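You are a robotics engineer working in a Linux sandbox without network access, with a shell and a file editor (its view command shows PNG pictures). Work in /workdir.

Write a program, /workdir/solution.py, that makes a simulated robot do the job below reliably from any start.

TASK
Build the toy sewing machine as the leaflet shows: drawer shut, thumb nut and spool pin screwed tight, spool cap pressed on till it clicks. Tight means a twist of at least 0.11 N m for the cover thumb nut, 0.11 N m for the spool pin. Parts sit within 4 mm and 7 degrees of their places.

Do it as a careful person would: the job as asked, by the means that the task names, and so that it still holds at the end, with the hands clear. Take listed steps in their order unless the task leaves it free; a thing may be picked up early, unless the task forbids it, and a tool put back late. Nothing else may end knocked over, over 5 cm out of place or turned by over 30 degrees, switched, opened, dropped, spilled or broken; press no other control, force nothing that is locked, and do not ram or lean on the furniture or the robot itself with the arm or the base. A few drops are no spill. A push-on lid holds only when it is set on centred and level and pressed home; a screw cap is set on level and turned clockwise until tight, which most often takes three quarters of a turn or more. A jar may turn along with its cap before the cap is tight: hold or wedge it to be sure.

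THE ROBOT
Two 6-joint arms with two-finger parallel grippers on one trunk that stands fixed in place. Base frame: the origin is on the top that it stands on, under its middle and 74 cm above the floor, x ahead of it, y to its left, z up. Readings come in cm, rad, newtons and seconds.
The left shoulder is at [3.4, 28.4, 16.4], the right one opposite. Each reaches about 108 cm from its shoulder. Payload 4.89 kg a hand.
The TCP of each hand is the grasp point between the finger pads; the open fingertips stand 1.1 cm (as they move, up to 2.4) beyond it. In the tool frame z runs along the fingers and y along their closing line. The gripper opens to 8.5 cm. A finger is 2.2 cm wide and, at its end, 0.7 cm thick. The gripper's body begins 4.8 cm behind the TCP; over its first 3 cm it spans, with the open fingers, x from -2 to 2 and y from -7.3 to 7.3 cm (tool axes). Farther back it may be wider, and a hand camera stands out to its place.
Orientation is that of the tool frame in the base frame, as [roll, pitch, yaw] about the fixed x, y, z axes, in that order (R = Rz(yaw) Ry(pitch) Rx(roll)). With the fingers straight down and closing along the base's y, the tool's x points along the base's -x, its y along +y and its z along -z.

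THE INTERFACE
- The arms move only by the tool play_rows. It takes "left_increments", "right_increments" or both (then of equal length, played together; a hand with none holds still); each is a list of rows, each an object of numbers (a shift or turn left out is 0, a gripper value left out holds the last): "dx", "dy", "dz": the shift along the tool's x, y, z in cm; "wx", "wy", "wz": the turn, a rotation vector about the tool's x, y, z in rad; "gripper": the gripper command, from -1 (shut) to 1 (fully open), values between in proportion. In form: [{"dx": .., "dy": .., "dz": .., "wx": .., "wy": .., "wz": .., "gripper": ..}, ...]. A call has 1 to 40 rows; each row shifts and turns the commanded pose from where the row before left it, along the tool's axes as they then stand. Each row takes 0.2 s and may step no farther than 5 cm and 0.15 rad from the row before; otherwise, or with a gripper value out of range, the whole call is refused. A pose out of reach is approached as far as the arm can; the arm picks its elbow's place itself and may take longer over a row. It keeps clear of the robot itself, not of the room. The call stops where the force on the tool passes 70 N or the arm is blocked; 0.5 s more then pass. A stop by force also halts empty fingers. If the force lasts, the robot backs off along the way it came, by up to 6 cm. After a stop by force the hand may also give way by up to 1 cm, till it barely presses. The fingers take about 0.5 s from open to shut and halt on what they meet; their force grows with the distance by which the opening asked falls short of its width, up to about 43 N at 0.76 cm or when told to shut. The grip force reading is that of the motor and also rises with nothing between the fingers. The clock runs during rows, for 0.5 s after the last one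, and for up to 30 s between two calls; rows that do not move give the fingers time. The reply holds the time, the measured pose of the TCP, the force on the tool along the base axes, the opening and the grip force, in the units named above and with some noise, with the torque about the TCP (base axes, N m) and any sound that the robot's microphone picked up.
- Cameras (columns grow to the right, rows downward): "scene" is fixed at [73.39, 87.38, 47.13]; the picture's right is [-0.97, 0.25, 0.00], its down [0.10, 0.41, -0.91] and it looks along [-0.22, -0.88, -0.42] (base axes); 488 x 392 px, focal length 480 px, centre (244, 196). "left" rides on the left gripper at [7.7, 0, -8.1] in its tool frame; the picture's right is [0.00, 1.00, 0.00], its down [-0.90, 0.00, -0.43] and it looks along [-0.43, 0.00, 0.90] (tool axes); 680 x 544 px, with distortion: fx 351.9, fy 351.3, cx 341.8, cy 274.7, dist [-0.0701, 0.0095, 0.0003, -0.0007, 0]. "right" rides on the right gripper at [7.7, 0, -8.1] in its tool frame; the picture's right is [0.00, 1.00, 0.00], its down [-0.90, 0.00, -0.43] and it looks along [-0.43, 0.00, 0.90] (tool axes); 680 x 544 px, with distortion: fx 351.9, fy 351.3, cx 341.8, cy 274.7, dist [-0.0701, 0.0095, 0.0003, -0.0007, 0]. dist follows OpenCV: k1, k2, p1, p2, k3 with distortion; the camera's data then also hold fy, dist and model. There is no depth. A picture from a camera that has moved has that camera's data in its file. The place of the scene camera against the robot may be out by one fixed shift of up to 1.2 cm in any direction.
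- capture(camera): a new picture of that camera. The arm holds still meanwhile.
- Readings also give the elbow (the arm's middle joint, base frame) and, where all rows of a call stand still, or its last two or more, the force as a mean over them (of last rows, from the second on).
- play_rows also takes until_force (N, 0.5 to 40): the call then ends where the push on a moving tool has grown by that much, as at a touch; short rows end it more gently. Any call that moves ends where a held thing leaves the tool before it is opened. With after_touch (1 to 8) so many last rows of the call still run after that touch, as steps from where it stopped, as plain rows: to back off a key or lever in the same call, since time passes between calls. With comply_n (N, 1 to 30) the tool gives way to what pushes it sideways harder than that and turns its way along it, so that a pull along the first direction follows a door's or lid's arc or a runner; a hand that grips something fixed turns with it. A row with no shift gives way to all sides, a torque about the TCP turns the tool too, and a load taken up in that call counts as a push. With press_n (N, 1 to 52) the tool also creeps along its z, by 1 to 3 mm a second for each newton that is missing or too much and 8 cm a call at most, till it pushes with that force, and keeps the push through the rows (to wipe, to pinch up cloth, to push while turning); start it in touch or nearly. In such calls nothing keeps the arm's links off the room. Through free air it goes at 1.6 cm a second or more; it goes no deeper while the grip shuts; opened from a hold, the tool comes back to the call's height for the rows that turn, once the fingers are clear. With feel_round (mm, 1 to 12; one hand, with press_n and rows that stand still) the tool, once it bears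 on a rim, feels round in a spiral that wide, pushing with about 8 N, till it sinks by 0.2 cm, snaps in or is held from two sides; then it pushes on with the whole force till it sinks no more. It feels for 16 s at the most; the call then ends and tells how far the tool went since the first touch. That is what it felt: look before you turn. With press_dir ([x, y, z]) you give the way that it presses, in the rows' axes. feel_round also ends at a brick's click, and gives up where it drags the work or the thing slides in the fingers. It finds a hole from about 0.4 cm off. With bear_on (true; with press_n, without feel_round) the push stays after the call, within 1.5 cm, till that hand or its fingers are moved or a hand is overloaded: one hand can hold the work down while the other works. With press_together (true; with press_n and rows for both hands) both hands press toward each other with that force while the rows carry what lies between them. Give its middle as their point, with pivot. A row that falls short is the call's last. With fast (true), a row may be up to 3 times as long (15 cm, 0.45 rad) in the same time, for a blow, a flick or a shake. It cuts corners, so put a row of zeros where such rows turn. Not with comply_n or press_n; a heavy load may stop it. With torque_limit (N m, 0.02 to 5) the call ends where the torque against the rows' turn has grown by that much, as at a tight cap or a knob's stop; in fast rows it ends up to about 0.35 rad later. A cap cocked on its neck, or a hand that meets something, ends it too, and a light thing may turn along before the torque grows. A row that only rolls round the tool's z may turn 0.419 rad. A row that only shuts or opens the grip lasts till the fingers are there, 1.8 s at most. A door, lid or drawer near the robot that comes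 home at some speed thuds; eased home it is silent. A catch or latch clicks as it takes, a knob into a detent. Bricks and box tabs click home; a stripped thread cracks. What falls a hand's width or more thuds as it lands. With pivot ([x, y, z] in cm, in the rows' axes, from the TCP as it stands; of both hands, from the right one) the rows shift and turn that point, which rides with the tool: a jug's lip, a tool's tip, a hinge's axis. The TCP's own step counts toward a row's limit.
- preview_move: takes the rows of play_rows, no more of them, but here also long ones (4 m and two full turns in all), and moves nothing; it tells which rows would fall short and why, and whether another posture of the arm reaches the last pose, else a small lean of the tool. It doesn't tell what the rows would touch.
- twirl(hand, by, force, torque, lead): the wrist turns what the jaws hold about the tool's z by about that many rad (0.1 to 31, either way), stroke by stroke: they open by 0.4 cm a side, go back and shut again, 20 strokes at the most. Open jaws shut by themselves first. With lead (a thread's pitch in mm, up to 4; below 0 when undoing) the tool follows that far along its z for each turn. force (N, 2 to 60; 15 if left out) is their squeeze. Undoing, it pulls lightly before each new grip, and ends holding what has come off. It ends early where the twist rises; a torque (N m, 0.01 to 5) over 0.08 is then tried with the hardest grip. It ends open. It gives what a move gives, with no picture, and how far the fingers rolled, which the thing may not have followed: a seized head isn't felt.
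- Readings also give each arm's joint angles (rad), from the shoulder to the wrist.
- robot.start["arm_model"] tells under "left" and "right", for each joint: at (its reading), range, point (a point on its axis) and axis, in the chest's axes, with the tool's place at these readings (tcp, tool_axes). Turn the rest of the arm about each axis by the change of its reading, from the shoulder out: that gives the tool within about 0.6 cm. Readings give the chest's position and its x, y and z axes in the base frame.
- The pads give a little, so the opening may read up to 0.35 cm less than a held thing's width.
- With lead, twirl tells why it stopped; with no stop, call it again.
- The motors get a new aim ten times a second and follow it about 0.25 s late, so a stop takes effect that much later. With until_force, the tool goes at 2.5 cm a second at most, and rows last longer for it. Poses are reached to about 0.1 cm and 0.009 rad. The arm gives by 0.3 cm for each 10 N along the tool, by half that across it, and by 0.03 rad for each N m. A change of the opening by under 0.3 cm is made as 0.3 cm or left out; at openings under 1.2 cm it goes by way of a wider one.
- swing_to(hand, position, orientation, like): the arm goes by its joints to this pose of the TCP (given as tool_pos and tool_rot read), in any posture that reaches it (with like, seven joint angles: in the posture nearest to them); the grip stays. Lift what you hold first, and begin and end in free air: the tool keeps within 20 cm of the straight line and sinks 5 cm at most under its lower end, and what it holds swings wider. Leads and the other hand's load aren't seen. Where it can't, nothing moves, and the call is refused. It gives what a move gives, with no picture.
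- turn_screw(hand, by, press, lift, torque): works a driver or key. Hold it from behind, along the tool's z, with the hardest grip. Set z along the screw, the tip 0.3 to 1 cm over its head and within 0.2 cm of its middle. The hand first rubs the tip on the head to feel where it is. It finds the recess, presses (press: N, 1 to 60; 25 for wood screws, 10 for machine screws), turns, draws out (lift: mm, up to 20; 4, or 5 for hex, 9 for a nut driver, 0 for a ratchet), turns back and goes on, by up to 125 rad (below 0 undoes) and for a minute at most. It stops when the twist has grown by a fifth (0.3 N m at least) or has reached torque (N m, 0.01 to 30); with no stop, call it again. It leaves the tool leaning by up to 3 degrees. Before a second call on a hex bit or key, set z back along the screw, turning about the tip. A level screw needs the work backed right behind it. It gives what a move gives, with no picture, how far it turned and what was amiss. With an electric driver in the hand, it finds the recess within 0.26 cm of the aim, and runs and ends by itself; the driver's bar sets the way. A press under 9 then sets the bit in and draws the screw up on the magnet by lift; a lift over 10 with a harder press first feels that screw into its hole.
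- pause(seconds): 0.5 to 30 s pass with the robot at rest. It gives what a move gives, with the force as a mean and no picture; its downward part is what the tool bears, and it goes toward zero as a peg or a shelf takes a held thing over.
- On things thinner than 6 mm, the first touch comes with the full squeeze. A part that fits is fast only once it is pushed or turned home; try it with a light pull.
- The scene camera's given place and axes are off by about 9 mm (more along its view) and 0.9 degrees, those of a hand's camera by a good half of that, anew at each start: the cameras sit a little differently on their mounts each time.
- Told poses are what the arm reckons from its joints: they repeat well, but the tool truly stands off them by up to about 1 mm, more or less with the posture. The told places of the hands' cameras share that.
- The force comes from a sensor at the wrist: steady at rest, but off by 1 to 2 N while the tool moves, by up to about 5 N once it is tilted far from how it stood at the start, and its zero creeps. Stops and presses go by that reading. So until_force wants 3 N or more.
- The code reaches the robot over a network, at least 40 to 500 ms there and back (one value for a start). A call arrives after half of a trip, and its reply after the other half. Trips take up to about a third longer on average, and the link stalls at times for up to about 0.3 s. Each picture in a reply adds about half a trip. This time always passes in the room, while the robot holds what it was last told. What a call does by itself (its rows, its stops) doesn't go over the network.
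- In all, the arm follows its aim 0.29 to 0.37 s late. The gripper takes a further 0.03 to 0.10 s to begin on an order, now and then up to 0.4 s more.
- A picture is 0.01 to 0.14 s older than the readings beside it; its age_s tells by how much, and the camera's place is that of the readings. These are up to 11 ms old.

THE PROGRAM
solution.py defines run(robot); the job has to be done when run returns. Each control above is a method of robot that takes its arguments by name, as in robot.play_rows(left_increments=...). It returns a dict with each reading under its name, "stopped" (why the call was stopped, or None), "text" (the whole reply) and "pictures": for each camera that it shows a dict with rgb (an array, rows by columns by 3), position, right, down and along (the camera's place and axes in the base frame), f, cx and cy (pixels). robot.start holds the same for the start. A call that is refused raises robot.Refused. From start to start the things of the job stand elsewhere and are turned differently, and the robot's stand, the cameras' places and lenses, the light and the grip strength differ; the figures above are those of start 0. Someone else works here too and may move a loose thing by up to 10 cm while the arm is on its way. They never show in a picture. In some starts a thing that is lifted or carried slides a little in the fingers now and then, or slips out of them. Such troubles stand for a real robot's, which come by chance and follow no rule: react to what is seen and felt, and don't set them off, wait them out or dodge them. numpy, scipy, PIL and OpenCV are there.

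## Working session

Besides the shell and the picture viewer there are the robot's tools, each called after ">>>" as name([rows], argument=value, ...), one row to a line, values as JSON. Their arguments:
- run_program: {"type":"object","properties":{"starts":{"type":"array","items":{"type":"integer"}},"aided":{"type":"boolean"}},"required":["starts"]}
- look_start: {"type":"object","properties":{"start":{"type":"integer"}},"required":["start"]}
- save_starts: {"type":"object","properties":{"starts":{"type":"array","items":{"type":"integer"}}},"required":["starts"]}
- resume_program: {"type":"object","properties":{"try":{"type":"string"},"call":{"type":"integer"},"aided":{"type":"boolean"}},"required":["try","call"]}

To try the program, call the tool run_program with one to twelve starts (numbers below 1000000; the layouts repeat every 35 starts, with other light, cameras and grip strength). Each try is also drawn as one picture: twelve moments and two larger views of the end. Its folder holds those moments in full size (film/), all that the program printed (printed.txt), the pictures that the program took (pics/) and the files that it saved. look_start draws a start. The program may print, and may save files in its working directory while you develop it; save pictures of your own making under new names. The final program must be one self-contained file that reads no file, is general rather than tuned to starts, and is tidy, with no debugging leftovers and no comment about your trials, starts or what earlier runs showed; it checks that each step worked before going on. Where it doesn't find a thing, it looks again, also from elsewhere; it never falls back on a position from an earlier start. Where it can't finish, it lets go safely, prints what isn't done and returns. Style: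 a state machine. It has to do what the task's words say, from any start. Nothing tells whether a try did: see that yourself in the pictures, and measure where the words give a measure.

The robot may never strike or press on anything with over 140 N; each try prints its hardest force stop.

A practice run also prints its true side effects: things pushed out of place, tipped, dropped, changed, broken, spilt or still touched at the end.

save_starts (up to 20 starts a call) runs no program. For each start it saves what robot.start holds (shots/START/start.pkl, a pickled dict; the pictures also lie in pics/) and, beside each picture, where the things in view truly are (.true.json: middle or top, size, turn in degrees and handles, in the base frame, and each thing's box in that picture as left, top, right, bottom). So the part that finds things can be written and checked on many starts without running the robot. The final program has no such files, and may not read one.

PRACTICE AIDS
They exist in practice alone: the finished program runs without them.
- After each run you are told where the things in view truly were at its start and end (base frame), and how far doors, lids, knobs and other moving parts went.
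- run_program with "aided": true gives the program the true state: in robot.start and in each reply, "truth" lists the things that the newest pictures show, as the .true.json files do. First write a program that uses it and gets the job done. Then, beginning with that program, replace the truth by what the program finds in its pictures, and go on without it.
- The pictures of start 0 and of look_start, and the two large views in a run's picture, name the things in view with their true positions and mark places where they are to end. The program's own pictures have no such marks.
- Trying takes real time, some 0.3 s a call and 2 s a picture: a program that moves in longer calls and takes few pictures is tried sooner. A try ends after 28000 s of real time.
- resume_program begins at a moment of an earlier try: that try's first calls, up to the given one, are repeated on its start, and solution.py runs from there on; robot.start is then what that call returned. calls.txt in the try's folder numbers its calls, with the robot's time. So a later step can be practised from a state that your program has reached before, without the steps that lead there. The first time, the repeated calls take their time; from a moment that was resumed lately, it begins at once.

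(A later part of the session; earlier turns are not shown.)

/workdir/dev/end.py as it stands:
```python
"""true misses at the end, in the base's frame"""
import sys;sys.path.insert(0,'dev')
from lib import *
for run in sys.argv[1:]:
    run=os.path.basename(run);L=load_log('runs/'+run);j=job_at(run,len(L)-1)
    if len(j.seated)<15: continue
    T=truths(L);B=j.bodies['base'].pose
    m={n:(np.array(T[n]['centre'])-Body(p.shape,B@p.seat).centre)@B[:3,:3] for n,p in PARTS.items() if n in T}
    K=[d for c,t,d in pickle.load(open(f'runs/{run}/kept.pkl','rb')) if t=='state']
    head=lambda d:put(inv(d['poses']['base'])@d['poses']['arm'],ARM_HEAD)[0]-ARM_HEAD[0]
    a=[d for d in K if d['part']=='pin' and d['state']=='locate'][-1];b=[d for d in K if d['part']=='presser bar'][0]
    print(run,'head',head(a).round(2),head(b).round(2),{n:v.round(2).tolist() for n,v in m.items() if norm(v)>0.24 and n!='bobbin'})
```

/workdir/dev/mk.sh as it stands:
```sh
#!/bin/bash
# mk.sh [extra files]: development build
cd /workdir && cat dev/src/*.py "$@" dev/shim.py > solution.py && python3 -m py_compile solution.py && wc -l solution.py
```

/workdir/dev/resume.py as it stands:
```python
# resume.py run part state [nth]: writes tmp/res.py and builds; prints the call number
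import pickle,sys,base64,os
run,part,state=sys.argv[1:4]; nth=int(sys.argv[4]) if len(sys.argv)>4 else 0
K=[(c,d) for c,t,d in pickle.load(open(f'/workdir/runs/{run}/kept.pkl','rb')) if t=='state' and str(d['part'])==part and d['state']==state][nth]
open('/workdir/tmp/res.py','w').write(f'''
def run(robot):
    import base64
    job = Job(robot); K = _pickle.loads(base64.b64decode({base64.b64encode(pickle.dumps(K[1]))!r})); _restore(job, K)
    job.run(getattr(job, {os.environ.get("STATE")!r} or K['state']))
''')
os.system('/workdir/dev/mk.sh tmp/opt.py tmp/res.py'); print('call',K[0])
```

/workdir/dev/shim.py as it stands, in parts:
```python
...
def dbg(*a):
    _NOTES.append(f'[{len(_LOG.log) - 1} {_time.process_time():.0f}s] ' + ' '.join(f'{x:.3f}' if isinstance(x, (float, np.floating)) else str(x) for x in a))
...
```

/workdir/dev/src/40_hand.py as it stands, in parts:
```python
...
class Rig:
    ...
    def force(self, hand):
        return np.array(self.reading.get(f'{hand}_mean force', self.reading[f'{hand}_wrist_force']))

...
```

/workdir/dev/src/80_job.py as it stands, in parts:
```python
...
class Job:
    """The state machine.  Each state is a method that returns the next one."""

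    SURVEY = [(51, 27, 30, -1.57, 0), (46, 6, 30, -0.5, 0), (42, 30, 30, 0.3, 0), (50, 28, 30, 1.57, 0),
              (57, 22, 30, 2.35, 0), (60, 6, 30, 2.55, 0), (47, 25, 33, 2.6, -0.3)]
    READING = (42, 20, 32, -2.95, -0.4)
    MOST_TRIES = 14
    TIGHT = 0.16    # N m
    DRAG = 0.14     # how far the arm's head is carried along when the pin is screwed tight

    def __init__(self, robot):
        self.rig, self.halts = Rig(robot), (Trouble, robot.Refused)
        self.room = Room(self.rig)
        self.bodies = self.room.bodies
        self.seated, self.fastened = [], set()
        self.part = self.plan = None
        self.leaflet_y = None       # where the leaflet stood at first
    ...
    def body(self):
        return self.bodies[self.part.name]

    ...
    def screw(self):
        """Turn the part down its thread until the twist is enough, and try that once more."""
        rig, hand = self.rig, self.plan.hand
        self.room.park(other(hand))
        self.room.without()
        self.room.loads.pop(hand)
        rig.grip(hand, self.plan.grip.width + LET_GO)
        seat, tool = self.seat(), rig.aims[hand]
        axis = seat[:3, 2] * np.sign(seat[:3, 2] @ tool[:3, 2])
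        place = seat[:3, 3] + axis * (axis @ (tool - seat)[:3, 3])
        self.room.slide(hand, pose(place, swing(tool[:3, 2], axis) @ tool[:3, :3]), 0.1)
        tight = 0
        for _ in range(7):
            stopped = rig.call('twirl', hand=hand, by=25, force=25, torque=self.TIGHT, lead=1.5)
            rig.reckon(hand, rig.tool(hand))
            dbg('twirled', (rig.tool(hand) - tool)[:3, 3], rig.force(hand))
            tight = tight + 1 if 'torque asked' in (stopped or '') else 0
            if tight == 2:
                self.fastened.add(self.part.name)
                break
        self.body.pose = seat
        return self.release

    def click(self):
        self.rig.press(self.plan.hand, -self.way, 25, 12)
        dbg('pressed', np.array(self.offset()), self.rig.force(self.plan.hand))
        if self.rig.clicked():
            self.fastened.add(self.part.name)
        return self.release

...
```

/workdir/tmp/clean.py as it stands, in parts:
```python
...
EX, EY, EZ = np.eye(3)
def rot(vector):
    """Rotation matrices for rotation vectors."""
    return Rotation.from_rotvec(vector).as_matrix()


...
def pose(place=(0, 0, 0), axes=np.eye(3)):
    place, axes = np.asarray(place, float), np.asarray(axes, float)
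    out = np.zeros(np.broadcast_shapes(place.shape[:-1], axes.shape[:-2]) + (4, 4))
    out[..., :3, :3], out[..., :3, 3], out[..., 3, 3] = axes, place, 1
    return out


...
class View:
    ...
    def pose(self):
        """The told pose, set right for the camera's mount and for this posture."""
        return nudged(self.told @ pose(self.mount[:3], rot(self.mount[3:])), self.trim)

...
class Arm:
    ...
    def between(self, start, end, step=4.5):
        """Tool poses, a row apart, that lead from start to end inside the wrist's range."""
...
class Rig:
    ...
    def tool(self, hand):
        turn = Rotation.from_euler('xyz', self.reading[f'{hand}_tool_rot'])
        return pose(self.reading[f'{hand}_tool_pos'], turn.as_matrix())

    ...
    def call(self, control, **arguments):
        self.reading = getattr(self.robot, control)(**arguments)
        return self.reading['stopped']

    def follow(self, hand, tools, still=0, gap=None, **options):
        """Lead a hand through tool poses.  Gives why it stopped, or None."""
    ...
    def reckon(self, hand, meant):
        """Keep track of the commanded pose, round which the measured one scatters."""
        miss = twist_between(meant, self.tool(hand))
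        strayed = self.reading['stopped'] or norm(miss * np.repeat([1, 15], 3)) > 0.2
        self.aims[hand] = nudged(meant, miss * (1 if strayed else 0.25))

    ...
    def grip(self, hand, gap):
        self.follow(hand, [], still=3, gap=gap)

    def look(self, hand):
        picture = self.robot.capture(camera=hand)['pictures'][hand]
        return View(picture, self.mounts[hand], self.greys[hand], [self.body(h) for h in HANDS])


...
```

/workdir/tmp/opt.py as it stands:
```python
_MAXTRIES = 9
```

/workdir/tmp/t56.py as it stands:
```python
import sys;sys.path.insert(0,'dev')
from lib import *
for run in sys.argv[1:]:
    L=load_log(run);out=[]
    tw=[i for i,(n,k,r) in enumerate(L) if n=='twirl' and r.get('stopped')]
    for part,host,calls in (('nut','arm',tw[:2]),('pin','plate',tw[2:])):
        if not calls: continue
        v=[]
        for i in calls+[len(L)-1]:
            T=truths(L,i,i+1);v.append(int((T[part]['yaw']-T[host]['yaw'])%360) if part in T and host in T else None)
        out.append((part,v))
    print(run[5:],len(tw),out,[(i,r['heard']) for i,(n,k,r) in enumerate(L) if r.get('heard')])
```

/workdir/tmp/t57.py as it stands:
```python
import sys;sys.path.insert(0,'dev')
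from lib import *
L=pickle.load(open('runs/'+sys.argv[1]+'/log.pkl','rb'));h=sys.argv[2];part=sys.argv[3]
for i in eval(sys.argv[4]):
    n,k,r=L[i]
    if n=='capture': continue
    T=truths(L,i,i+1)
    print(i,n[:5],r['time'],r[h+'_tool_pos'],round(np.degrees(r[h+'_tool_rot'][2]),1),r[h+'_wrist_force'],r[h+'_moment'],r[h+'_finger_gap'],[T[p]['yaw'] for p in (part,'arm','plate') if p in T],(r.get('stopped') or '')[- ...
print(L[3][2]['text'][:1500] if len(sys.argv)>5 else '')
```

```bash
cd /workdir && head -56 runs/031_start14/printed.txt | cut -c10-60; python3 tmp/t57.py 031_start14 left pin "range(4,170,9)"
```

```text
 0 [0.12 0.06 0.04] -111.0 99.0 -136.0 None
 1 [0.1  0.04 0.02] -112.0 99.0 -137.0 None
 2 [0.1  0.06 0.06] -113.0 99.0 -137.0 None
 3 [0.16 0.08 0.06] -114.0 99.0 -137.0 None
 4 [0.15 0.08 0.06] -115.0 99.0 -137.0 None
 5 [0.12 0.08 0.04] -117.0 99.0 -137.0 None
 6 [0.15 0.08 0.08] -117.0 99.0 -137.0 None
 7 [0.12 0.15 0.12] -119.0 99.0 -137.0 None
 8 [0.12 0.1  0.02] -120.0 99.0 -137.0 None
 9 [0.18 0.16 0.04] -121.0 99.0 -137.0 None
 10 [ 0.2   0.1  -0.01] -122.0 99.0 -137.0 None
 11 [0.16 0.08 0.06] -123.0 99.0 -137.0 None
 12 [0.22 0.14 0.06] -125.0 99.0 -137.0 None
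 13 [0.15 0.2  0.18] -125.0 99.0 -137.0 None
 14 [0.18 0.04 0.02] -127.0 99.0 -137.0 None
 15 [ 0.26  0.22 -0.02] -128.0 99.0 -137.0 None
 16 [0.26 0.22 0.1 ] -128.0 99.0 -137.0 None
 17 [0.22 0.22 0.16] -129.0 99.0 -137.0 None
 18 [0.3  0.26 0.28] -131.0 99.0 -137.0 None
 19 [0.32 0.26 0.2 ] -131.0 99.0 -137.0 None
 20 [0.29 0.22 0.2 ] -132.0 99.0 -137.0 None
 21 [0.32 0.22 0.24] -133.0 99.0 -137.0 None
 22 [0.3  0.18 0.24] -134.0 99.0 -137.0 None
 23 [0.32 0.2  0.12] -135.0 99.0 -137.0 None
 24 [0.34 0.24 0.18] -135.0 99.0 -137.0 None
 25 [0.32 0.29 0.2 ] -135.0 99.0 -137.0 None
 26 [0.32 0.3  0.15] -135.0 99.0 -137.0 None
 27 [0.26 0.18 0.24] -136.0 99.0 -137.0 None
 28 [0.26 0.16 0.22] -136.0 99.0 -137.0 None
 29 [0.32 0.24 0.22] -136.0 99.0 -137.0 None
 30 [0.32 0.2  0.12] -136.0 99.0 -137.0 None
 31 [0.28 0.16 0.08] -136.0 99.0 -137.0 None
 32 [0.22 0.24 0.15] -136.0 99.0 -137.0 None
 33 [0.26 0.16 0.24] -136.0 99.0 -137.0 None
 34 [0.22 0.18 0.06] -136.0 99.0 -137.0 None
 35 [0.26 0.12 0.14] -137.0 99.0 -137.0 None
 36 [ 0.2   0.12 -0.01] -137.0 99.0 -137.0 None
 37 [ 0.16  0.1  -0.02] -137.0 99.0 -137.0 None
 38 [0.08 0.02 0.08] -137.0 99.0 -137.0 None
 39 [0.12 0.04 0.08] -137.0 99.0 -137.0 None
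 40 [0.1  0.04 0.04] -137.0 99.0 -137.0 None
 41 [ 0.12  0.08 -0.01] -137.0 99.0 -137.0 None
 42 [ 0.1  -0.04 -0.02] -137.0 99.0 -137.0 None
 43 [ 0.08  0.06 -0.04] -136.0 99.0 -137.0 None
 44 [ 0.06 -0.02 -0.06] -136.0 99.0 -137.0 None
 45 [ 0.08  0.02 -0.04] -136.0 99.0 -137.0 None
 46 [ 0.16  0.08 -0.02] -136.0 99.0 -137.0 None
 47 [0.24 0.1  0.04] -136.0 99.0 -137.0 None
 48 [0.2  0.18 0.14] -136.0 99.0 -137.0 None
 49 [0.34 0.18 0.18] -137.0 99.0 -137.0 None
 50 [0.3  0.28 0.18] -137.0 99.0 -137.0 None
 51 [0.36 0.2  0.2 ] -138.0 99.0 -137.0 None
 52 [0.36 0.24 0.22] -139.0 99.0 -137.0 None
 53 [0.4  0.26 0.2 ] -140.0 99.0 -137.0 None
 54 [0.4  0.34 0.2 ] -140.0 98.0 -137.0 None
 0 [0.02 0.08 0.08] -140.0 98.0 -137.0 None
4 play_ 1829.9 [42.66, 10.98, 18.46] 135.2 [-1.6, -0.8, 1.1] [0.13, -0.08, -0.02] 2.49 [-109.0, 99.0, -80.0] 
13 play_ 1839.7 [42.66, 10.98, 18.46] 131.7 [0.1, -1.3, 0.2] [0.16, 0.02, 0.04] 2.49 [-113.0, 99.0, -80.0] 
22 play_ 1849.5 [42.66, 10.99, 18.45] 128.1 [0.3, -0.2, 0.4] [0.02, 0.02, 0.03] 2.49 [-117.0, 99.0, -80.0] 
31 play_ 1859.2 [42.66, 10.99, 18.45] 124.7 [-0.5, -0.4, 1.2] [0.11, -0.15, 0.01] 2.49 [-120.0, 99.0, -80.0] 
40 play_ 1869.0 [42.67, 10.99, 18.45] 121.6 [0.1, 0.2, 1.1] [-0.17, 0.2, 0.04] 2.49 [-123.0, 99.0, -80.0] 
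49 play_ 1878.7 [42.67, 10.99, 18.44] 118.0 [-1.2, 0.0, 1.3] [-0.07, -0.04, 0.01] 2.49 [-127.0, 99.0, -80.0] 
58 play_ 1888.5 [42.67, 10.99, 18.44] 114.7 [1.3, -0.6, 0.6] [0.02, -0.12, 0.15] 2.49 [-129.0, 99.0, -80.0] 
67 play_ 1898.3 [42.68, 10.99, 18.44] 111.2 [-0.8, 0.5, 2.4] [-0.05, -0.03, 0.18] 2.49 [-132.0, 99.0, -80.0] 
76 play_ 1908.0 [42.68, 10.99, 18.44] 107.8 [-0.2, -0.1, 0.2] [-0.02, -0.15, 0.11] 2.49 [-135.0, 99.0, -80.0] 
85 play_ 1917.9 [42.69, 10.99, 18.44] 104.3 [0.4, -1.0, 0.2] [-0.02, -0.02, 0.13] 2.49 [-135.0, 99.0, -80.0] 
94 play_ 1927.7 [42.69, 10.99, 18.44] 100.8 [1.5, -0.6, 0.8] [-0.05, 0.0, 0.2] 2.49 [-136.0, 99.0, -80.0] 
103 play_ 1937.5 [42.69, 10.99, 18.44] 97.3 [0.4, 0.0, 2.1] [-0.01, 0.25, 0.13] 2.49 [-136.0, 99.0, -81.0] 
112 play_ 1947.3 [42.69, 10.99, 18.43] 93.8 [0.7, 0.4, 0.9] [-0.14, -0.04, 0.12] 2.49 [-137.0, 99.0, -81.0] 
121 play_ 1957.0 [42.7, 11.0, 18.43] 90.4 [0.9, 0.5, 0.6] [-0.11, 0.02, 0.06] 2.49 [-137.0, 99.0, -81.0] 
130 play_ 1966.9 [42.7, 11.0, 18.43] 86.7 [0.4, 0.3, 1.5] [-0.12, 0.22, -0.02] 2.49 [-137.0, 99.0, -81.0] 
139 play_ 1976.6 [42.7, 11.01, 18.42] 83.3 [-0.3, -0.1, 0.7] [0.05, -0.05, -0.08] 2.49 [-136.0, 99.0, -81.0] 
148 play_ 1986.4 [42.7, 11.01, 18.42] 79.9 [0.4, -0.8, 0.8] [0.04, -0.18, 0.02] 2.44 [-136.0, 99.0, -81.0] 
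157 play_ 1996.2 [42.7, 11.0, 18.43] 76.7 [2.0, 1.7, 0.8] [0.0, -0.08, 0.16] 2.44 [-137.0, 99.0, -81.0] 
166 play_ 2006.0 [42.71, 11.01, 18.43] 73.1 [-0.3, 0.1, 0.4] [-0.07, -0.09, 0.19] 2.44 [-140.0, 99.0, -81.0] 
```

```bash
cd /workdir && python3 - <<'E'
import pickle,glob
for run in sorted(glob.glob('runs/02[789]*')):
    L=pickle.load(open(run+'/log.pkl','rb'))
    print(run,[(k['hand'][0],r[k['hand']+'_joint angles'][6],r['fingers rolled'],(r['stopped'] or '')[-12:]) for n,k,r in L if n=='twirl' and r.get('stopped')], max(r['left_grasp_force'] for n,k,r in L if 'left_grasp_force' in r))
print(L[0][2]['arm_model']['left']['range'])
E
```

```text
runs/027_start10 [('l', -0.272, 4.835, 'ue asked for'), ('l', -0.3, 0.0, 'ue asked for'), ('l', -0.377, 4.381, 'ue asked for'), ('l', -0.424, 0.0, 'ue asked for')] 24.5
runs/027_start16 [] 27.4
runs/027_start4 [('r', -0.14, 3.281, 'ue asked for'), ('r', -0.058, 0.017, 'ue asked for'), ('l', -1.18, 5.358, 'ue asked for'), ('l', -1.511, 0.297, 'ue asked for')] 30.6
runs/027_start5 [('r', -0.431, 3.176, 'ue asked for'), ('r', -0.393, 0.017, 'ue asked for'), ('r', 1.461, 2.286, 'ue asked for'), ('r', 1.548, 0.017, 'ue asked for')] 33.4
runs/028_start11 [('r', 0.063, 3.508, 'ue asked for'), ('r', 0.091, 0.0, 'ue asked for')] 30.5
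runs/028_start16 [('l', -0.288, 3.77, 'ue asked for'), ('l', -0.333, 0.017, 'ue asked for'), ('l', -0.024, 3.543, 'ue asked for'), ('l', -0.059, 0.017, 'ue asked for')] 27.6
runs/028_start18 [('l', 0.106, 4.398, 'ue asked for'), ('l', 0.091, 0.0, 'ue asked for'), ('l', -0.291, 4.398, 'ue asked for'), ('l', -0.347, 0.0, 'ue asked for')] 37.6
runs/028_start21 [('l', 0.319, 3.159, 'ue asked for'), ('l', 0.286, 0.0, 'ue asked for'), ('l', -0.414, 4.817, 'ue asked for'), ('l', -0.485, 0.0, 'ue asked for')] 36.5
runs/028_start22 [('l', 0.016, 4.398, 'ue asked for'), ('l', -0.012, 0.0, 'ue asked for'), ('l', -0.396, 4.852, 'ue asked for'), ('l', -0.435, 0.0, 'ue asked for')] 43.5
runs/028_start7 [('l', -0.278, 3.77, 'ue asked for'), ('l', -0.335, 0.017, 'ue asked for')] 33.4
runs/029_start11 [('r', 1.199, 2.234, 'ue asked for'), ('r', 1.206, 0.017, 'ue asked for'), ('r', 1.457, 2.234, 'ue asked for'), ('r', 1.517, 0.0, 'ue asked for')] 30.3
runs/029_start14 [('l', 0.623, 3.944, 'ue asked for'), ('l', 0.597, 0.0, 'ue asked for'), ('l', -0.271, 4.381, 'ue asked for'), ('l', -0.354, 0.0, 'ue asked for')] 43.6
runs/029_start15 [('l', 0.408, 3.962, 'ue asked for'), ('l', 0.393, 0.017, 'ue asked for'), ('l', -0.703, 4.957, 'ue asked for'), ('l', -0.777, 0.017, 'ue asked for')] 28.5
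runs/029_start17 [('l', -0.243, 4.869, 'ue asked for'), ('l', -0.269, 0.0, 'ue asked for'), ('l', -0.356, 4.869, 'ue asked for'), ('l', -0.475, 0.017, 'ue asked for')] 44.6
runs/029_start20 [('l', 0.387, 3.962, 'ue asked for'), ('l', 0.367, 0.0, 'ue asked for'), ('l', -0.497, 4.852, 'ue asked for'), ('l', -0.553, 0.0, 'ue asked for')] 36.5
runs/029_start6 [('l', -0.457, 4.869, 'ue asked for'), ('l', -0.48, 0.0, 'ue asked for'), ('l', -0.41, 4.416, 'ue asked for'), ('l', -0.461, 0.017, 'ue asked for')] 29.7
runs/029_start7 [('l', -0.049, 4.451, 'ue asked for'), ('l', -0.066, 0.017, 'ue asked for'), ('l', -0.405, 4.451, 'ue asked for'), ('l', -0.492, 0.017, 'ue asked for')] 33.6
runs/029_start8 [('r', -0.056, 3.473, 'ue asked for'), ('r', -0.019, 0.0, 'ue asked for'), ('l', 0.332, 3.927, 'ue asked for'), ('l', 0.218, 0.0, 'ue asked for')] 40.5
[[-2.96706, 2.96706], [-1.65806, 1.95477], [0.0, 0.0], [0.03491, 2.86234], [-1.15192, 4.76475], [-2.96706, 2.96706], [-3.05433, 3.05433]]
```

```bash
cd /workdir && python3 - <<'E'
from dev.ed import *
import inspect,dev.ed
print(inspect.getsource(dev.ed))
E
grep -n "LET_GO\b" dev/src/*.py | head -3; grep -n "== pin\|== nut" runs/029_start14/notes.txt
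```

```text
import glob
def sub(n,a,b):
    f=glob.glob(f'/workdir/dev/src/{n}_*')[0] if isinstance(n,int) else n
    s=open(f).read(); assert s.count(a)==1,(f,a,s.count(a)); open(f,'w').write(s.replace(a,b))
def between(n,a,b,new):
    """replace from the start of a up to (not including) b"""
    f=glob.glob(f'/workdir/dev/src/{n}_*')[0] if isinstance(n,int) else n
    s=open(f).read(); assert s.count(a)==1,(f,a,s.count(a)); i=s.index(a); j=s.index(b,i+1) if b else len(s)
    open(f,'w').write(s[:i]+new+s[j:])

dev/src/70_grips.py:3:STANDOFF, HOVER, LET_GO = 3.0, 1.2, 0.8
dev/src/70_grips.py:20:        tip, fingers = finger_tip(pinch.width), hand_probes(hand_shape(pinch.width + LET_GO), True)
dev/src/70_grips.py:150:        firm = np.minimum(*[self.room.hand_room(tools, width + by, self.firm, 0, rough) for by in (0, LET_GO)])
127:[197 66s] == pincushion locate
131:[203 68s] == pincushion choose_grip
133:[203 69s] == pincushion pick
137:[209 69s] == pincushion lift
138:[210 69s] == pincushion carry
139:[212 69s] == pincushion align
144:[218 71s] == pincushion insert
151:[222 71s] == pincushion release
152:[224 71s] == pincushion check
156:[229 72s] == pincushion next_part
338:[440 119s] == nut locate
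343:[446 120s] == nut choose_grip
345:[446 120s] == nut pick
349:[452 121s] == nut lift
350:[453 121s] == nut carry
351:[454 121s] == nut align
356:[460 123s] == nut insert
360:[463 123s] == nut screw
369:[470 124s] == nut release
370:[472 124s] == nut check
374:[478 127s] == nut next_part
375:[478 127s] == pin square_arm
382:[491 131s] == pin locate
384:[497 132s] == pin choose_grip
386:[497 136s] == pin pick
389:[504 136s] == pin lift
390:[505 136s] == pin carry
391:[506 136s] == pin align
394:[510 137s] == pin set_down
395:[514 137s] == pin locate
398:[521 138s] == pin choose_grip
400:[521 140s] == pin pick
404:[528 140s] == pin lift
405:[529 140s] == pin carry
406:[530 140s] == pin align
409:[534 141s] == pin set_down
410:[538 141s] == pin locate
414:[545 142s] == pin choose_grip
416:[545 142s] == pin pick
419:[551 142s] == pin lift
420:[552 142s] == pin carry
421:[553 142s] == pin align
426:[559 145s] == pin insert
431:[562 145s] == pin screw
440:[569 145s] == pin release
441:[571 145s] == pin check
445:[575 146s] == pin next_part
```

```bash
cd /workdir && python3 - <<'E'
from dev.ed import *
sub(80,"""    TIGHT = 0.16    # N m
""","""    TIGHT, SNUG = 0.16, 0.24    # the least twist to accept at the wrist, and the one to aim for (N m)
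""")
sub(80,"    DRAG = 0.14     # how far","    DRAG = 0.14                 # how far")
sub(80,'"""Turn the part down its thread until the twist is enough, and try that once more."""','"""Run the part down its thread, and tighten it."""')
between(80,"        tight = 0\n","    def click(self):",'''        for _ in range(7):
            stopped = rig.call('twirl', hand=hand, by=25, force=25, torque=self.TIGHT, lead=1.5)
            rig.reckon(hand, rig.tool(hand))
            dbg('twirled', (rig.tool(hand) - tool)[:3, 3], rig.force(hand))
            if stopped and rig.tighten(hand, self.SNUG) > self.TIGHT:
                self.fastened.add(self.part.name)
                break
        self.body.pose = seat
        return self.release

''')
sub(40,"""    def look(self, hand):
""",'''    def tighten(self, hand, enough):
        """Grip hard and turn on slowly until the twist is enough.  Gives the most twist that was felt twice running."""
        idle, twists = np.array(self.reading[f'{hand}_moment']), [0, 0]
        self.grip(hand, 0)
        while len(twists) < 32 and min(twists[-2:]) < enough:
            self.follow(hand, [self.aims[hand] @ pose(axes=rot(0.02 * EZ))])
            twists.append((idle - self.reading[f'{hand}_moment']) @ self.tool(hand)[:3, 2])
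        dbg('twists', np.round(twists[2:], 2), self.reading[f'{hand}_grasp_force'])
        return np.minimum(twists[1:], twists[:-1]).max()

    def look(self, hand):
''')
E
python3 dev/resume.py 029_start14 pin screw
```

```text
2703 solution.py
call 562
```

>>> resume_program(try="029_start14", call=562, aided=true)

```text
start 14: the program ran to its end; ended at 2231 s after 178 calls; force stops 0; side effects: none; picture: runs/032_start14/film.png
truly, at the start (base frame, cm): toy drawer middle [56.4, -32.8, 2.0], turned -95.0 degrees; toy bobbin middle [56.9, 41.8, 1.6], turned -146.0 degrees; toy needle plate middle [59.5, -15.0, 2.2], turned 90.0 degrees; toy thimble middle [51.1, 18.9, 2.1], turned -89.0 degrees; toy pincushion middle [46.6, 26.0, 2.5], turned -73.0 degrees; toy pillar middle [63.3, 26.1, 4.9], turned -18.0 degrees; tension knob middle [57.4, 36.5, 4.0], turned 90.0 degrees; toy arm middle [38.5, -20.6, 4.6], turned 90.0 degrees; handwheel shaft middle [52.0, -19.9, 4.1], turned 90.0 degrees; top cover middle [45.4, -20.4, 1.7], turned -88.0 degrees; needle bar middle [39.0, 32.4, 6.0], turned 90.0 degrees; presser bar middle [39.0, 37.6, 6.7], turned 90.0 degrees; toy spool middle [42.8, 40.8, 3.2], turned 110.0 degrees; cover thumb nut middle [47.3, 36.0, 1.7], turned -170.0 degrees; spool pin middle [64.9, 9.9, 1.3], turned -12.0 degrees; spool cap middle [59.9, 2.0, 1.7], turned -169.0 degrees
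truly, at the end (base frame, cm): toy drawer middle [48.3, 6.4, 2.6], turned 99.0 degrees; toy needle plate middle [45.8, -1.7, 4.9], turned -80.0 degrees; toy thimble middle [48.8, 6.4, 5.5], turned -37.0 degrees; toy pincushion middle [40.5, 5.0, 5.9], turned -137.0 degrees; toy pillar middle [43.6, 12.1, 8.3], turned 100.0 degrees; tension knob middle [45.6, 12.5, 8.2], turned 99.0 degrees; toy arm middle [44.7, 5.1, 12.9], turned 99.0 degrees; handwheel shaft middle [44.8, 9.4, 13.2], turned 99.0 degrees; top cover middle [44.3, 7.7, 14.7], turned 99.0 degrees; needle bar middle [46.6, -2.8, 11.8], turned -18.0 degrees; presser bar middle [44.9, -0.7, 11.1], turned 77.0 degrees; toy spool middle [42.7, 11.0, 19.8], turned 54.0 degrees; cover thumb nut middle [43.7, 4.6, 16.1], turned 90.0 degrees; spool pin middle [42.7, 11.0, 19.1], turned -129.0 degrees; spool cap middle [42.7, 11.0, 22.8], turned 148.0 degrees
The sewing machine is built.
calls 179 cpu 39
```

```bash
cd /workdir && grep -n "twists\|twirl" runs/032_start14/notes.txt | cut -c1-250; python3 dev/end.py runs/032* runs/029_start14; dev/mk.sh tmp/opt.py
```

```text
2:[4 2s]   >> twirl {'hand': 'left', 'by': 25, 'force': 25, 'torque': 0.16, 'lead': 1.5} fingers rolled: 17.628 / strokes: 7 F [0.2, 0.1, 0.6] gap 3.720
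3:[4 2s] twirled [-0.053  0.078 -0.347] [0.29 0.09 0.79]
4:[5 2s]   >> twirl {'hand': 'left', 'by': 25, 'force': 25, 'torque': 0.16, 'lead': 1.5} fingers rolled: 15.708 / strokes: 6 F [0.3, -0.2, 0.7] gap 3.720
5:[5 2s] twirled [-0.133  0.088 -0.597] [ 0.32 -0.13  0.55]
6:[6 2s]   >> twirl {'hand': 'left', 'by': 25, 'force': 25, 'torque': 0.16, 'lead': 1.5} fingers rolled: 4.398 / strokes: 4 / stopped: the twist at the wrist rose to the torque asked for F [0.2, 0.2, 0.8] gap 3.670
7:[6 2s] twirled [-0.163  0.128 -0.667] [0.25 0.23 0.86]
8:[30 2s] twists [0.13 0.13 0.11 0.12 0.11 0.11 0.12 0.09 0.1  0.09 0.11 0.13 0.13 0.12 0.11 0.08 0.15 0.16 0.18 0.21 0.23 0.28 0.27] 42.800
2698 solution.pyTraceback (most recent call last):
  File "/workdir/dev/end.py", line 11, in <module>
    a=[d for d in K if d['part']=='pin' and d['state']=='locate'][-1];b=[d for d in K if d['part']=='presser bar'][0]
      ~~~~~~~~~~~~~~~~~~~~~~~~~~~~~~~~~~~~~~~~~~~~~~~~~~~~~~~~~~~^^^^
IndexError: list index out of range
```

>>> run_program(starts=[10,16,19,23,44,48], aided=true)

```text
start 10: the program ran to its end; ended at 2234 s after 791 calls; force stops 0; side effects: none; picture: runs/033_start10/film.png
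truly, at the start (base frame, cm): toy drawer middle [62.8, -28.9, 2.0], turned -116.0 degrees; toy bobbin middle [61.9, 27.9, 1.6], turned -105.0 degrees; toy needle plate middle [59.5, -20.0, 2.2], turned 90.0 degrees; toy thimble middle [31.8, 33.3, 1.0], turned -92.0 degrees; toy pincushion middle [43.7, 36.0, 2.5], turned -160.0 degrees; toy pillar middle [39.5, 18.0, 4.9], turned 90.0 degrees; tension knob middle [57.4, 31.5, 4.0], turned 90.0 degrees; toy arm middle [38.5, -25.6, 4.6], turned 90.0 degrees; handwheel shaft middle [52.0, -24.9, 4.1], turned 90.0 degrees; top cover middle [45.5, -28.0, 1.7], turned 90.0 degrees; needle bar middle [39.0, 27.4, 6.0], turned 90.0 degrees; presser bar middle [39.0, 32.6, 6.7], turned 90.0 degrees; toy spool middle [45.4, 16.7, 3.2], turned -87.0 degrees; cover thumb nut middle [54.9, 12.6, 1.7], turned 87.0 degrees; spool pin middle [53.5, 20.2, 2.2], turned 120.0 degrees; spool cap middle [62.3, 2.6, 1.7], turned -10.0 degrees
truly, at the end (base frame, cm): toy drawer middle [48.8, 0.7, 2.6], turned 90.0 degrees; toy needle plate middle [45.1, -6.8, 4.9], turned -90.0 degrees; toy thimble middle [49.3, 0.8, 5.5], turned -138.0 degrees; toy pincushion middle [40.9, 0.7, 5.9], turned 150.0 degrees; toy pillar middle [45.0, 7.2, 8.3], turned 91.0 degrees; tension knob middle [47.1, 7.2, 8.2], turned 89.0 degrees; toy arm middle [45.1, 0.1, 12.9], turned 90.0 degrees; handwheel shaft middle [45.8, 4.3, 13.2], turned 90.0 degrees; top cover middle [45.1, 2.8, 14.7], turned 91.0 degrees; needle bar middle [45.7, -7.9, 11.8], turned 73.0 degrees; presser bar middle [44.3, -5.7, 11.1], turned 58.0 degrees; toy spool middle [44.0, 6.2, 19.8], turned -124.0 degrees; cover thumb nut middle [44.1, -0.3, 16.1], turned 34.0 degrees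; spool pin middle [44.0, 6.2, 19.1], turned -30.0 degrees; spool cap middle [44.0, 6.2, 22.8], turned -13.0 degrees
plate: it has slid in the fingers, or its seat has moved
cover: the right hand fell short: stopped in row 5 (right hand): the held thing left the tool; the commanded pose is now the measured one
pin: it has slid in the fingers, or its seat has moved
The sewing machine is built.
calls 792 cpu 214

start 16: the program ran to its end; ended at 2120 s after 744 calls; force stops 0; side effects: none; picture: runs/033_start16/film.png
truly, at the start (base frame, cm): toy drawer middle [63.4, 0.8, 2.1], turned -131.0 degrees; toy bobbin middle [33.8, 28.8, 1.2], turned 46.0 degrees; toy needle plate middle [59.5, -10.0, 2.2], turned 90.0 degrees; toy thimble middle [41.7, 45.9, 2.1], turned 95.0 degrees; toy pincushion middle [63.4, 35.9, 2.5], turned -135.0 degrees; toy pillar middle [28.8, 34.4, 2.5], turned -33.0 degrees; tension knob middle [57.4, 41.5, 4.0], turned 90.0 degrees; toy arm middle [38.5, -15.6, 4.6], turned 90.0 degrees; handwheel shaft middle [61.8, -29.2, 1.7], turned 32.0 degrees; top cover middle [48.2, -16.5, 1.7], turned -94.0 degrees; needle bar middle [39.0, 37.4, 6.0], turned 90.0 degrees; presser bar middle [39.0, 42.6, 6.7], turned 90.0 degrees; toy spool middle [61.8, 51.0, 1.5], turned 170.0 degrees; cover thumb nut middle [34.6, 5.4, 1.7], turned 51.0 degrees; spool pin middle [62.0, 26.4, 2.2], turned -156.0 degrees; spool cap middle [59.0, 17.2, 1.7], turned -158.0 degrees
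truly, at the end (base frame, cm): toy drawer middle [48.9, 10.7, 2.6], turned 88.0 degrees; toy needle plate middle [45.0, 3.3, 4.9], turned 88.0 degrees; toy thimble middle [49.4, 10.7, 5.5], turned 75.0 degrees; toy pincushion middle [41.1, 11.0, 5.9], turned -119.0 degrees; toy pillar middle [45.4, 17.3, 8.3], turned 89.0 degrees; tension knob middle [47.5, 17.2, 8.2], turned 86.0 degrees; toy arm middle [45.1, 10.2, 12.9], turned 88.0 degrees; handwheel shaft middle [46.1, 14.4, 13.2], turned 88.0 degrees; top cover middle [45.2, 12.9, 14.7], turned 88.0 degrees; needle bar middle [45.4, 2.1, 11.8], turned -19.0 degrees; presser bar middle [44.1, 4.5, 11.1], turned 12.0 degrees; toy spool middle [44.3, 16.4, 19.8], turned -17.0 degrees; cover thumb nut middle [44.1, 9.9, 16.1], turned 43.0 degrees; spool pin middle [44.3, 16.4, 19.1], turned -66.0 degrees; spool cap middle [44.3, 16.4, 22.8], turned -155.0 degrees
The sewing machine is built.
calls 745 cpu 195

start 19: the program ran to its end; ended at 2287 s after 802 calls; force stops 0; side effects: none; picture: runs/033_start19/film.png
truly, at the start (base frame, cm): toy drawer middle [64.2, -19.3, 1.8], turned 11.0 degrees; toy bobbin middle [61.5, 33.9, 1.6], turned 169.0 degrees; toy needle plate middle [59.5, -10.0, 2.2], turned 90.0 degrees; toy thimble middle [34.7, 50.6, 0.9], turned -1.0 degrees; toy pincushion middle [60.7, 47.8, 2.5], turned -76.0 degrees; toy pillar middle [48.3, 39.8, 4.9], turned 145.0 degrees; tension knob middle [57.4, 41.5, 4.0], turned 90.0 degrees; toy arm middle [38.5, -15.6, 4.6], turned 90.0 degrees; handwheel shaft middle [52.0, -14.9, 4.1], turned 90.0 degrees; top cover middle [45.5, -18.0, 1.7], turned 90.0 degrees; needle bar middle [39.0, 37.4, 6.0], turned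 90.0 degrees; presser bar middle [39.0, 42.6, 6.7], turned 90.0 degrees; toy spool middle [63.3, 2.2, 3.2], turned -119.0 degrees; cover thumb nut middle [62.8, 41.0, 1.7], turned -95.0 degrees; spool pin middle [34.0, 21.5, 2.2], turned 61.0 degrees; spool cap middle [58.9, 10.6, 1.7], turned 89.0 degrees
truly, at the end (base frame, cm): toy drawer middle [48.5, 11.0, 2.6], turned 90.0 degrees; toy needle plate middle [44.7, 3.4, 4.9], turned -90.0 degrees; toy thimble middle [49.1, 10.9, 5.5], turned -103.0 degrees; toy pincushion middle [40.6, 10.9, 5.9], turned -97.0 degrees; toy pillar middle [44.8, 17.4, 8.3], turned 91.0 degrees; tension knob middle [46.9, 17.4, 8.2], turned 88.0 degrees; toy arm middle [44.7, 10.3, 12.9], turned 90.0 degrees; handwheel shaft middle [45.6, 14.5, 13.2], turned 90.0 degrees; top cover middle [44.7, 13.0, 14.7], turned 89.0 degrees; needle bar middle [45.4, 2.2, 11.8], turned -23.0 degrees; presser bar middle [43.9, 4.5, 11.1], turned 61.0 degrees; toy spool middle [43.8, 16.4, 19.8], turned -102.0 degrees; cover thumb nut middle [43.7, 9.9, 16.1], turned -169.0 degrees; spool pin middle [43.7, 16.4, 19.1], turned -141.0 degrees; spool cap middle [43.7, 16.4, 22.8], turned -169.0 degrees; toy machine leaflet middle [21.1, 9.8, 13.3], turned 90.0 degrees
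drawer: it is not where it was
drawer: it does not go into its seat
cover: it has slid in the fingers, or its seat has moved
The sewing machine is built.
calls 803 cpu 225

start 23: the program ran to its end; ended at 2278 s after 720 calls; force stops 0; side effects: none; picture: runs/033_start23/film.png
truly, at the start (base frame, cm): toy drawer middle [64.1, -42.0, 1.9], turned 154.0 degrees; toy bobbin middle [38.2, 10.4, 1.6], turned -45.0 degrees; toy needle plate middle [59.5, -25.0, 2.2], turned 90.0 degrees; toy thimble middle [63.4, 10.2, 2.1], turned -36.0 degrees; toy pincushion middle [62.8, -8.7, 2.5], turned -48.0 degrees; toy pillar middle [39.2, 16.6, 4.9], turned 56.0 degrees; tension knob middle [57.4, 26.5, 4.0], turned 90.0 degrees; toy arm middle [38.5, -30.6, 4.6], turned 90.0 degrees; handwheel shaft middle [52.0, -29.9, 4.1], turned 90.0 degrees; top cover middle [45.5, -33.0, 1.7], turned 90.0 degrees; needle bar middle [39.0, 22.4, 6.0], turned 90.0 degrees; presser bar middle [39.0, 27.6, 6.7], turned 90.0 degrees; toy spool middle [31.7, -5.4, 1.5], turned -89.0 degrees; cover thumb nut middle [52.4, 28.1, 1.7], turned 145.0 degrees; spool pin middle [64.2, 20.2, 2.2], turned 110.0 degrees; spool cap middle [56.6, 1.7, 1.7], turned 158.0 degrees
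truly, at the end (base frame, cm): toy drawer middle [48.7, -5.2, 2.6], turned 88.0 degrees; toy needle plate middle [44.6, -12.6, 4.9], turned -92.0 degrees; toy thimble middle [49.2, -5.3, 5.5], turned 15.0 degrees; toy pincushion middle [40.9, -4.9, 5.9], turned -117.0 degrees; toy pillar middle [45.2, 1.4, 8.3], turned 88.0 degrees; tension knob middle [47.3, 1.3, 8.2], turned 85.0 degrees; toy arm middle [44.9, -5.7, 12.9], turned 87.0 degrees; handwheel shaft middle [45.9, -1.6, 13.2], turned 87.0 degrees; top cover middle [45.0, -3.1, 14.7], turned 87.0 degrees; needle bar middle [45.2, -13.8, 11.8], turned 79.0 degrees; presser bar middle [43.9, -11.4, 11.1], turned 21.0 degrees; toy spool middle [44.1, 0.4, 19.8], turned 166.0 degrees; cover thumb nut middle [43.9, -6.1, 16.1], turned 40.0 degrees; spool pin middle [44.2, 0.4, 19.1], turned -86.0 degrees; spool cap middle [44.2, 0.4, 22.8], turned 106.0 degrees
The sewing machine is built.
calls 721 cpu 221

start 44: the program ran to its end; ended at 2215 s after 757 calls; force stops 0; side effects: none; picture: runs/033_start44/film.png
truly, at the start (base frame, cm): toy drawer middle [63.2, -33.8, 1.8], turned -125.0 degrees; toy bobbin middle [55.4, 30.8, 1.6], turned -132.0 degrees; toy needle plate middle [59.5, -15.0, 2.2], turned 90.0 degrees; toy thimble middle [63.0, 27.4, 2.1], turned -143.0 degrees; toy pincushion middle [54.8, -7.6, 2.5], turned -16.0 degrees; toy pillar middle [63.4, 8.6, 4.9], turned -31.0 degrees; tension knob middle [57.4, 36.5, 4.0], turned 90.0 degrees; toy arm middle [38.5, -20.6, 4.6], turned 90.0 degrees; handwheel shaft middle [52.0, -19.9, 4.1], turned 90.0 degrees; top cover middle [45.5, -23.0, 1.7], turned 90.0 degrees; needle bar middle [39.0, 32.4, 6.0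], turned 90.0 degrees; presser bar middle [39.0, 37.6, 6.7], turned 90.0 degrees; toy spool middle [35.8, 16.2, 3.2], turned -121.0 degrees; cover thumb nut middle [49.8, 23.4, 1.7], turned 101.0 degrees; spool pin middle [54.6, 16.8, 2.2], turned -29.0 degrees; spool cap middle [54.7, 8.6, 1.7], turned 103.0 degrees
truly, at the end (base frame, cm): toy drawer middle [48.8, 6.0, 2.6], turned 94.0 degrees; toy needle plate middle [45.5, -1.8, 4.9], turned -86.0 degrees; toy thimble middle [49.3, 6.0, 5.5], turned -156.0 degrees; toy pincushion middle [41.0, 5.4, 5.9], turned 2.0 degrees; toy pillar middle [44.7, 12.2, 8.3], turned 94.0 degrees; tension knob middle [46.8, 12.3, 8.2], turned 93.0 degrees; toy arm middle [45.1, 5.1, 12.9], turned 94.0 degrees; handwheel shaft middle [45.6, 9.4, 13.2], turned 94.0 degrees; top cover middle [45.0, 7.7, 14.7], turned 94.0 degrees; needle bar middle [46.3, -2.9, 11.8], turned -30.0 degrees; presser bar middle [44.8, -0.7, 11.1], turned 66.0 degrees; toy spool middle [43.7, 11.1, 19.8], turned -85.0 degrees; cover thumb nut middle [44.2, 4.6, 16.1], turned 63.0 degrees; spool pin middle [43.7, 11.1, 19.1], turned -90.0 degrees; spool cap middle [43.7, 11.1, 22.8], turned -178.0 degrees; toy machine leaflet middle [19.5, 11.0, 13.3], turned 93.0 degrees
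bobbin: it is not where it was
The sewing machine is built.
calls 758 cpu 183

start 48: the program ran to its end; ended at 2593 s after 914 calls; force stops 0; side effects: none; picture: runs/033_start48/film.png
truly, at the start (base frame, cm): toy drawer middle [56.5, -36.0, 2.0], turned -84.0 degrees; toy bobbin middle [47.2, 38.7, 1.2], turned -104.0 degrees; toy needle plate middle [59.5, -20.0, 2.2], turned 90.0 degrees; toy thimble middle [53.1, 25.7, 2.1], turned -65.0 degrees; toy pincushion middle [53.4, 21.0, 2.5], turned 4.0 degrees; toy pillar middle [38.9, 21.8, 4.9], turned -99.0 degrees; tension knob middle [57.4, 31.5, 4.0], turned 90.0 degrees; toy arm middle [38.5, -25.6, 4.6], turned 90.0 degrees; handwheel shaft middle [64.9, -1.7, 2.2], turned -169.0 degrees; top cover middle [45.5, -28.0, 1.7], turned 90.0 degrees; needle bar middle [39.0, 27.4, 6.0], turned 90.0 degrees; presser bar middle [39.0, 32.6, 6.7], turned 90.0 degrees; toy spool middle [67.2, 7.4, 1.5], turned 77.0 degrees; cover thumb nut middle [35.4, 33.7, 1.7], turned 80.0 degrees; spool pin middle [60.0, 15.6, 2.3], turned 53.0 degrees; spool cap middle [57.2, 5.5, 1.7], turned 135.0 degrees
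truly, at the end (base frame, cm): toy drawer middle [48.4, 0.1, 2.6], turned 94.0 degrees; toy needle plate middle [45.1, -7.6, 4.9], turned 94.0 degrees; toy thimble middle [48.9, 0.2, 5.5], turned -83.0 degrees; toy pincushion middle [40.6, -0.3, 5.9], turned -7.0 degrees; toy pillar middle [44.2, 6.4, 8.3], turned 95.0 degrees; tension knob middle [46.3, 6.5, 8.2], turned 94.0 degrees; toy arm middle [44.7, -0.7, 12.9], turned 94.0 degrees; handwheel shaft middle [45.3, 3.6, 13.2], turned 94.0 degrees; top cover middle [44.5, 2.0, 14.7], turned 94.0 degrees; needle bar middle [45.9, -8.7, 11.8], turned 8.0 degrees; presser bar middle [44.4, -6.5, 11.1], turned 151.0 degrees; toy spool middle [43.3, 5.3, 19.8], turned 133.0 degrees; cover thumb nut middle [43.7, -1.2, 16.1], turned -7.0 degrees; spool pin middle [43.3, 5.3, 19.1], turned -121.0 degrees; spool cap middle [43.3, 5.3, 22.8], turned -158.0 degrees
pincushion: the thimble beside it has moved
pincushion: it has slid in the fingers, or its seat has moved
pillar: it does not go into its seat
pillar: it has slid in the fingers, or its seat has moved
cover: it does not go on the studs
presser bar: it did not come away
cap: the left hand fell short: stopped in row 7 (left hand): the held thing left the tool; the commanded pose is now the measured one
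The sewing machine is built.
calls 915 cpu 230
```

```bash
cd /workdir && grep -h "twists" runs/033*/notes.txt | cut -c1-250; cat dev/end.py; python3 dev/end.py runs/033*; python3 tmp/t56.py runs/033*
```

```text
[543 159s] twists [ 0.18  0.18  0.18  0.16  0.18  0.11  0.13  0.16  0.12  0.13  0.14  0.11  0.13  0.1   0.09  0.08  0.07  0.05  0.04 -0.02  0.07  0.14  0.15  0.21  0.23  0.26  0.29] 24.100
[631 175s] twists [0.18 0.15 0.21 0.21 0.21 0.21 0.24 0.26] 24.200
[482 142s] twists [ 0.24  0.21  0.23  0.16  0.2   0.12  0.18  0.19  0.18  0.15  0.16  0.16  0.15  0.11  0.13  0.11  0.11  0.08  0.09  0.03  0.04 -0.03  0.04  0.08  0.16  0.18  0.25  0.3 ] 27.100
[584 156s] twists [0.13 0.13 0.17 0.14 0.13 0.14 0.13 0.17 0.16 0.14 0.16 0.16 0.16 0.2  0.15 0.17 0.18 0.19 0.18 0.19 0.15 0.15 0.13 0.11 0.12 0.11 0.1  0.11 0.08 0.05] 27.000
[519 163s] twists [0.14 0.27 0.25] 29.900
[642 184s] twists [0.13 0.13 0.15 0.13 0.13 0.18 0.13 0.12 0.14 0.15 0.16 0.14 0.14 0.14 0.21 0.15 0.15 0.18 0.22 0.24 0.23 0.2  0.23 0.23 0.2  0.2  0.19 0.19 0.17 0.15] 29.200
[465 159s] twists [0.14 0.23 0.27 0.29] 43.600
[570 176s] twists [0.11 0.11 0.1  0.09 0.1  0.1  0.11 0.09 0.08 0.08 0.09 0.12 0.12 0.11 0.09 0.13 0.14 0.11 0.09 0.19 0.22 0.19 0.19 0.17 0.19 0.19 0.13 0.18 0.2  0.17] 43.500
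[506 132s] twists [0.19 0.29 0.27] 36.600
[596 147s] twists [0.14 0.17 0.16 0.22 0.21 0.22 0.24 0.23 0.23 0.25 0.18 0.22 0.23 0.27 0.3 ] 36.500
[632 174s] twists [0.21 0.29 0.31] 43.000
[731 188s] twists [0.13 0.16 0.13 0.12 0.11 0.09 0.1  0.13 0.14 0.12 0.16 0.09 0.13 0.16 0.12 0.14 0.12 0.15 0.19 0.17 0.2  0.2  0.16 0.17 0.26 0.25] 42.900
"""true misses at the end, in the base's frame"""
import sys;sys.path.insert(0,'dev')
from lib import *
for run in sys.argv[1:]:
    run=os.path.basename(run);L=load_log('runs/'+run);j=job_at(run,len(L)-1)
    if len(j.seated)<15: continue
    T=truths(L);B=j.bodies['base'].pose
    m={n:(np.array(T[n]['centre'])-Body(p.shape,B@p.seat).centre)@B[:3,:3] for n,p in PARTS.items() if n in T}
    K=[d for c,t,d in pickle.load(open(f'runs/{run}/kept.pkl','rb')) if t=='state']
    head=lambda d:put(inv(d['poses']['base'])@d['poses']['arm'],ARM_HEAD)[0]-ARM_HEAD[0]
    a=[d for d in K if d['part']=='pin' and d['state']=='locate'][-1];b=[d for d in K if d['part']=='presser bar'][0]
    print(run,'head',head(a).round(2),head(b).round(2),{n:v.round(2).tolist() for n,v in m.items() if norm(v)>0.24 and n!='bobbin'})
033_start10 head [ 0.15  0.04 10.02] [-0.01  0.01 10.41] {}
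033_start16 head [ 0.03  0.01 10.03] [-0.17 -0.04 10.46] {'needle bar': [-0.25, -0.04, -0.13], 'presser bar': [-0.21, 0.03, -0.13]}
033_start19 head [0.15 0.02 9.98] [ 0.01 -0.05 10.36] {'needle bar': [0.02, -0.16, -0.18], 'presser bar': [-0.09, -0.17, -0.18]}
033_start23 head [ 0.08  0.03 10.06] [-0.08 -0.02 10.4 ] {}
033_start44 head [ 0.2   0.01 10.02] [ 0.02 -0.03 10.39] {}
033_start48 head [ 0.18  0.03 10.01] [-0.25 -0.01 10.05] {}
033_start10 2 [('nut', [305, 304, 304])] [(760, 'snap')]
033_start16 2 [('nut', [316, 315, 315])] [(713, 'snap')]
033_start19 2 [('nut', [102, 102, 101])] [(772, 'snap')]
033_start23 2 [('nut', [315, 313, 313])] [(703, 'snap')]
033_start44 2 [('nut', [329, 329, 329])] [(726, 'snap')]
033_start48 2 [('nut', [260, 259, 259])] [(884, 'snap')]
```

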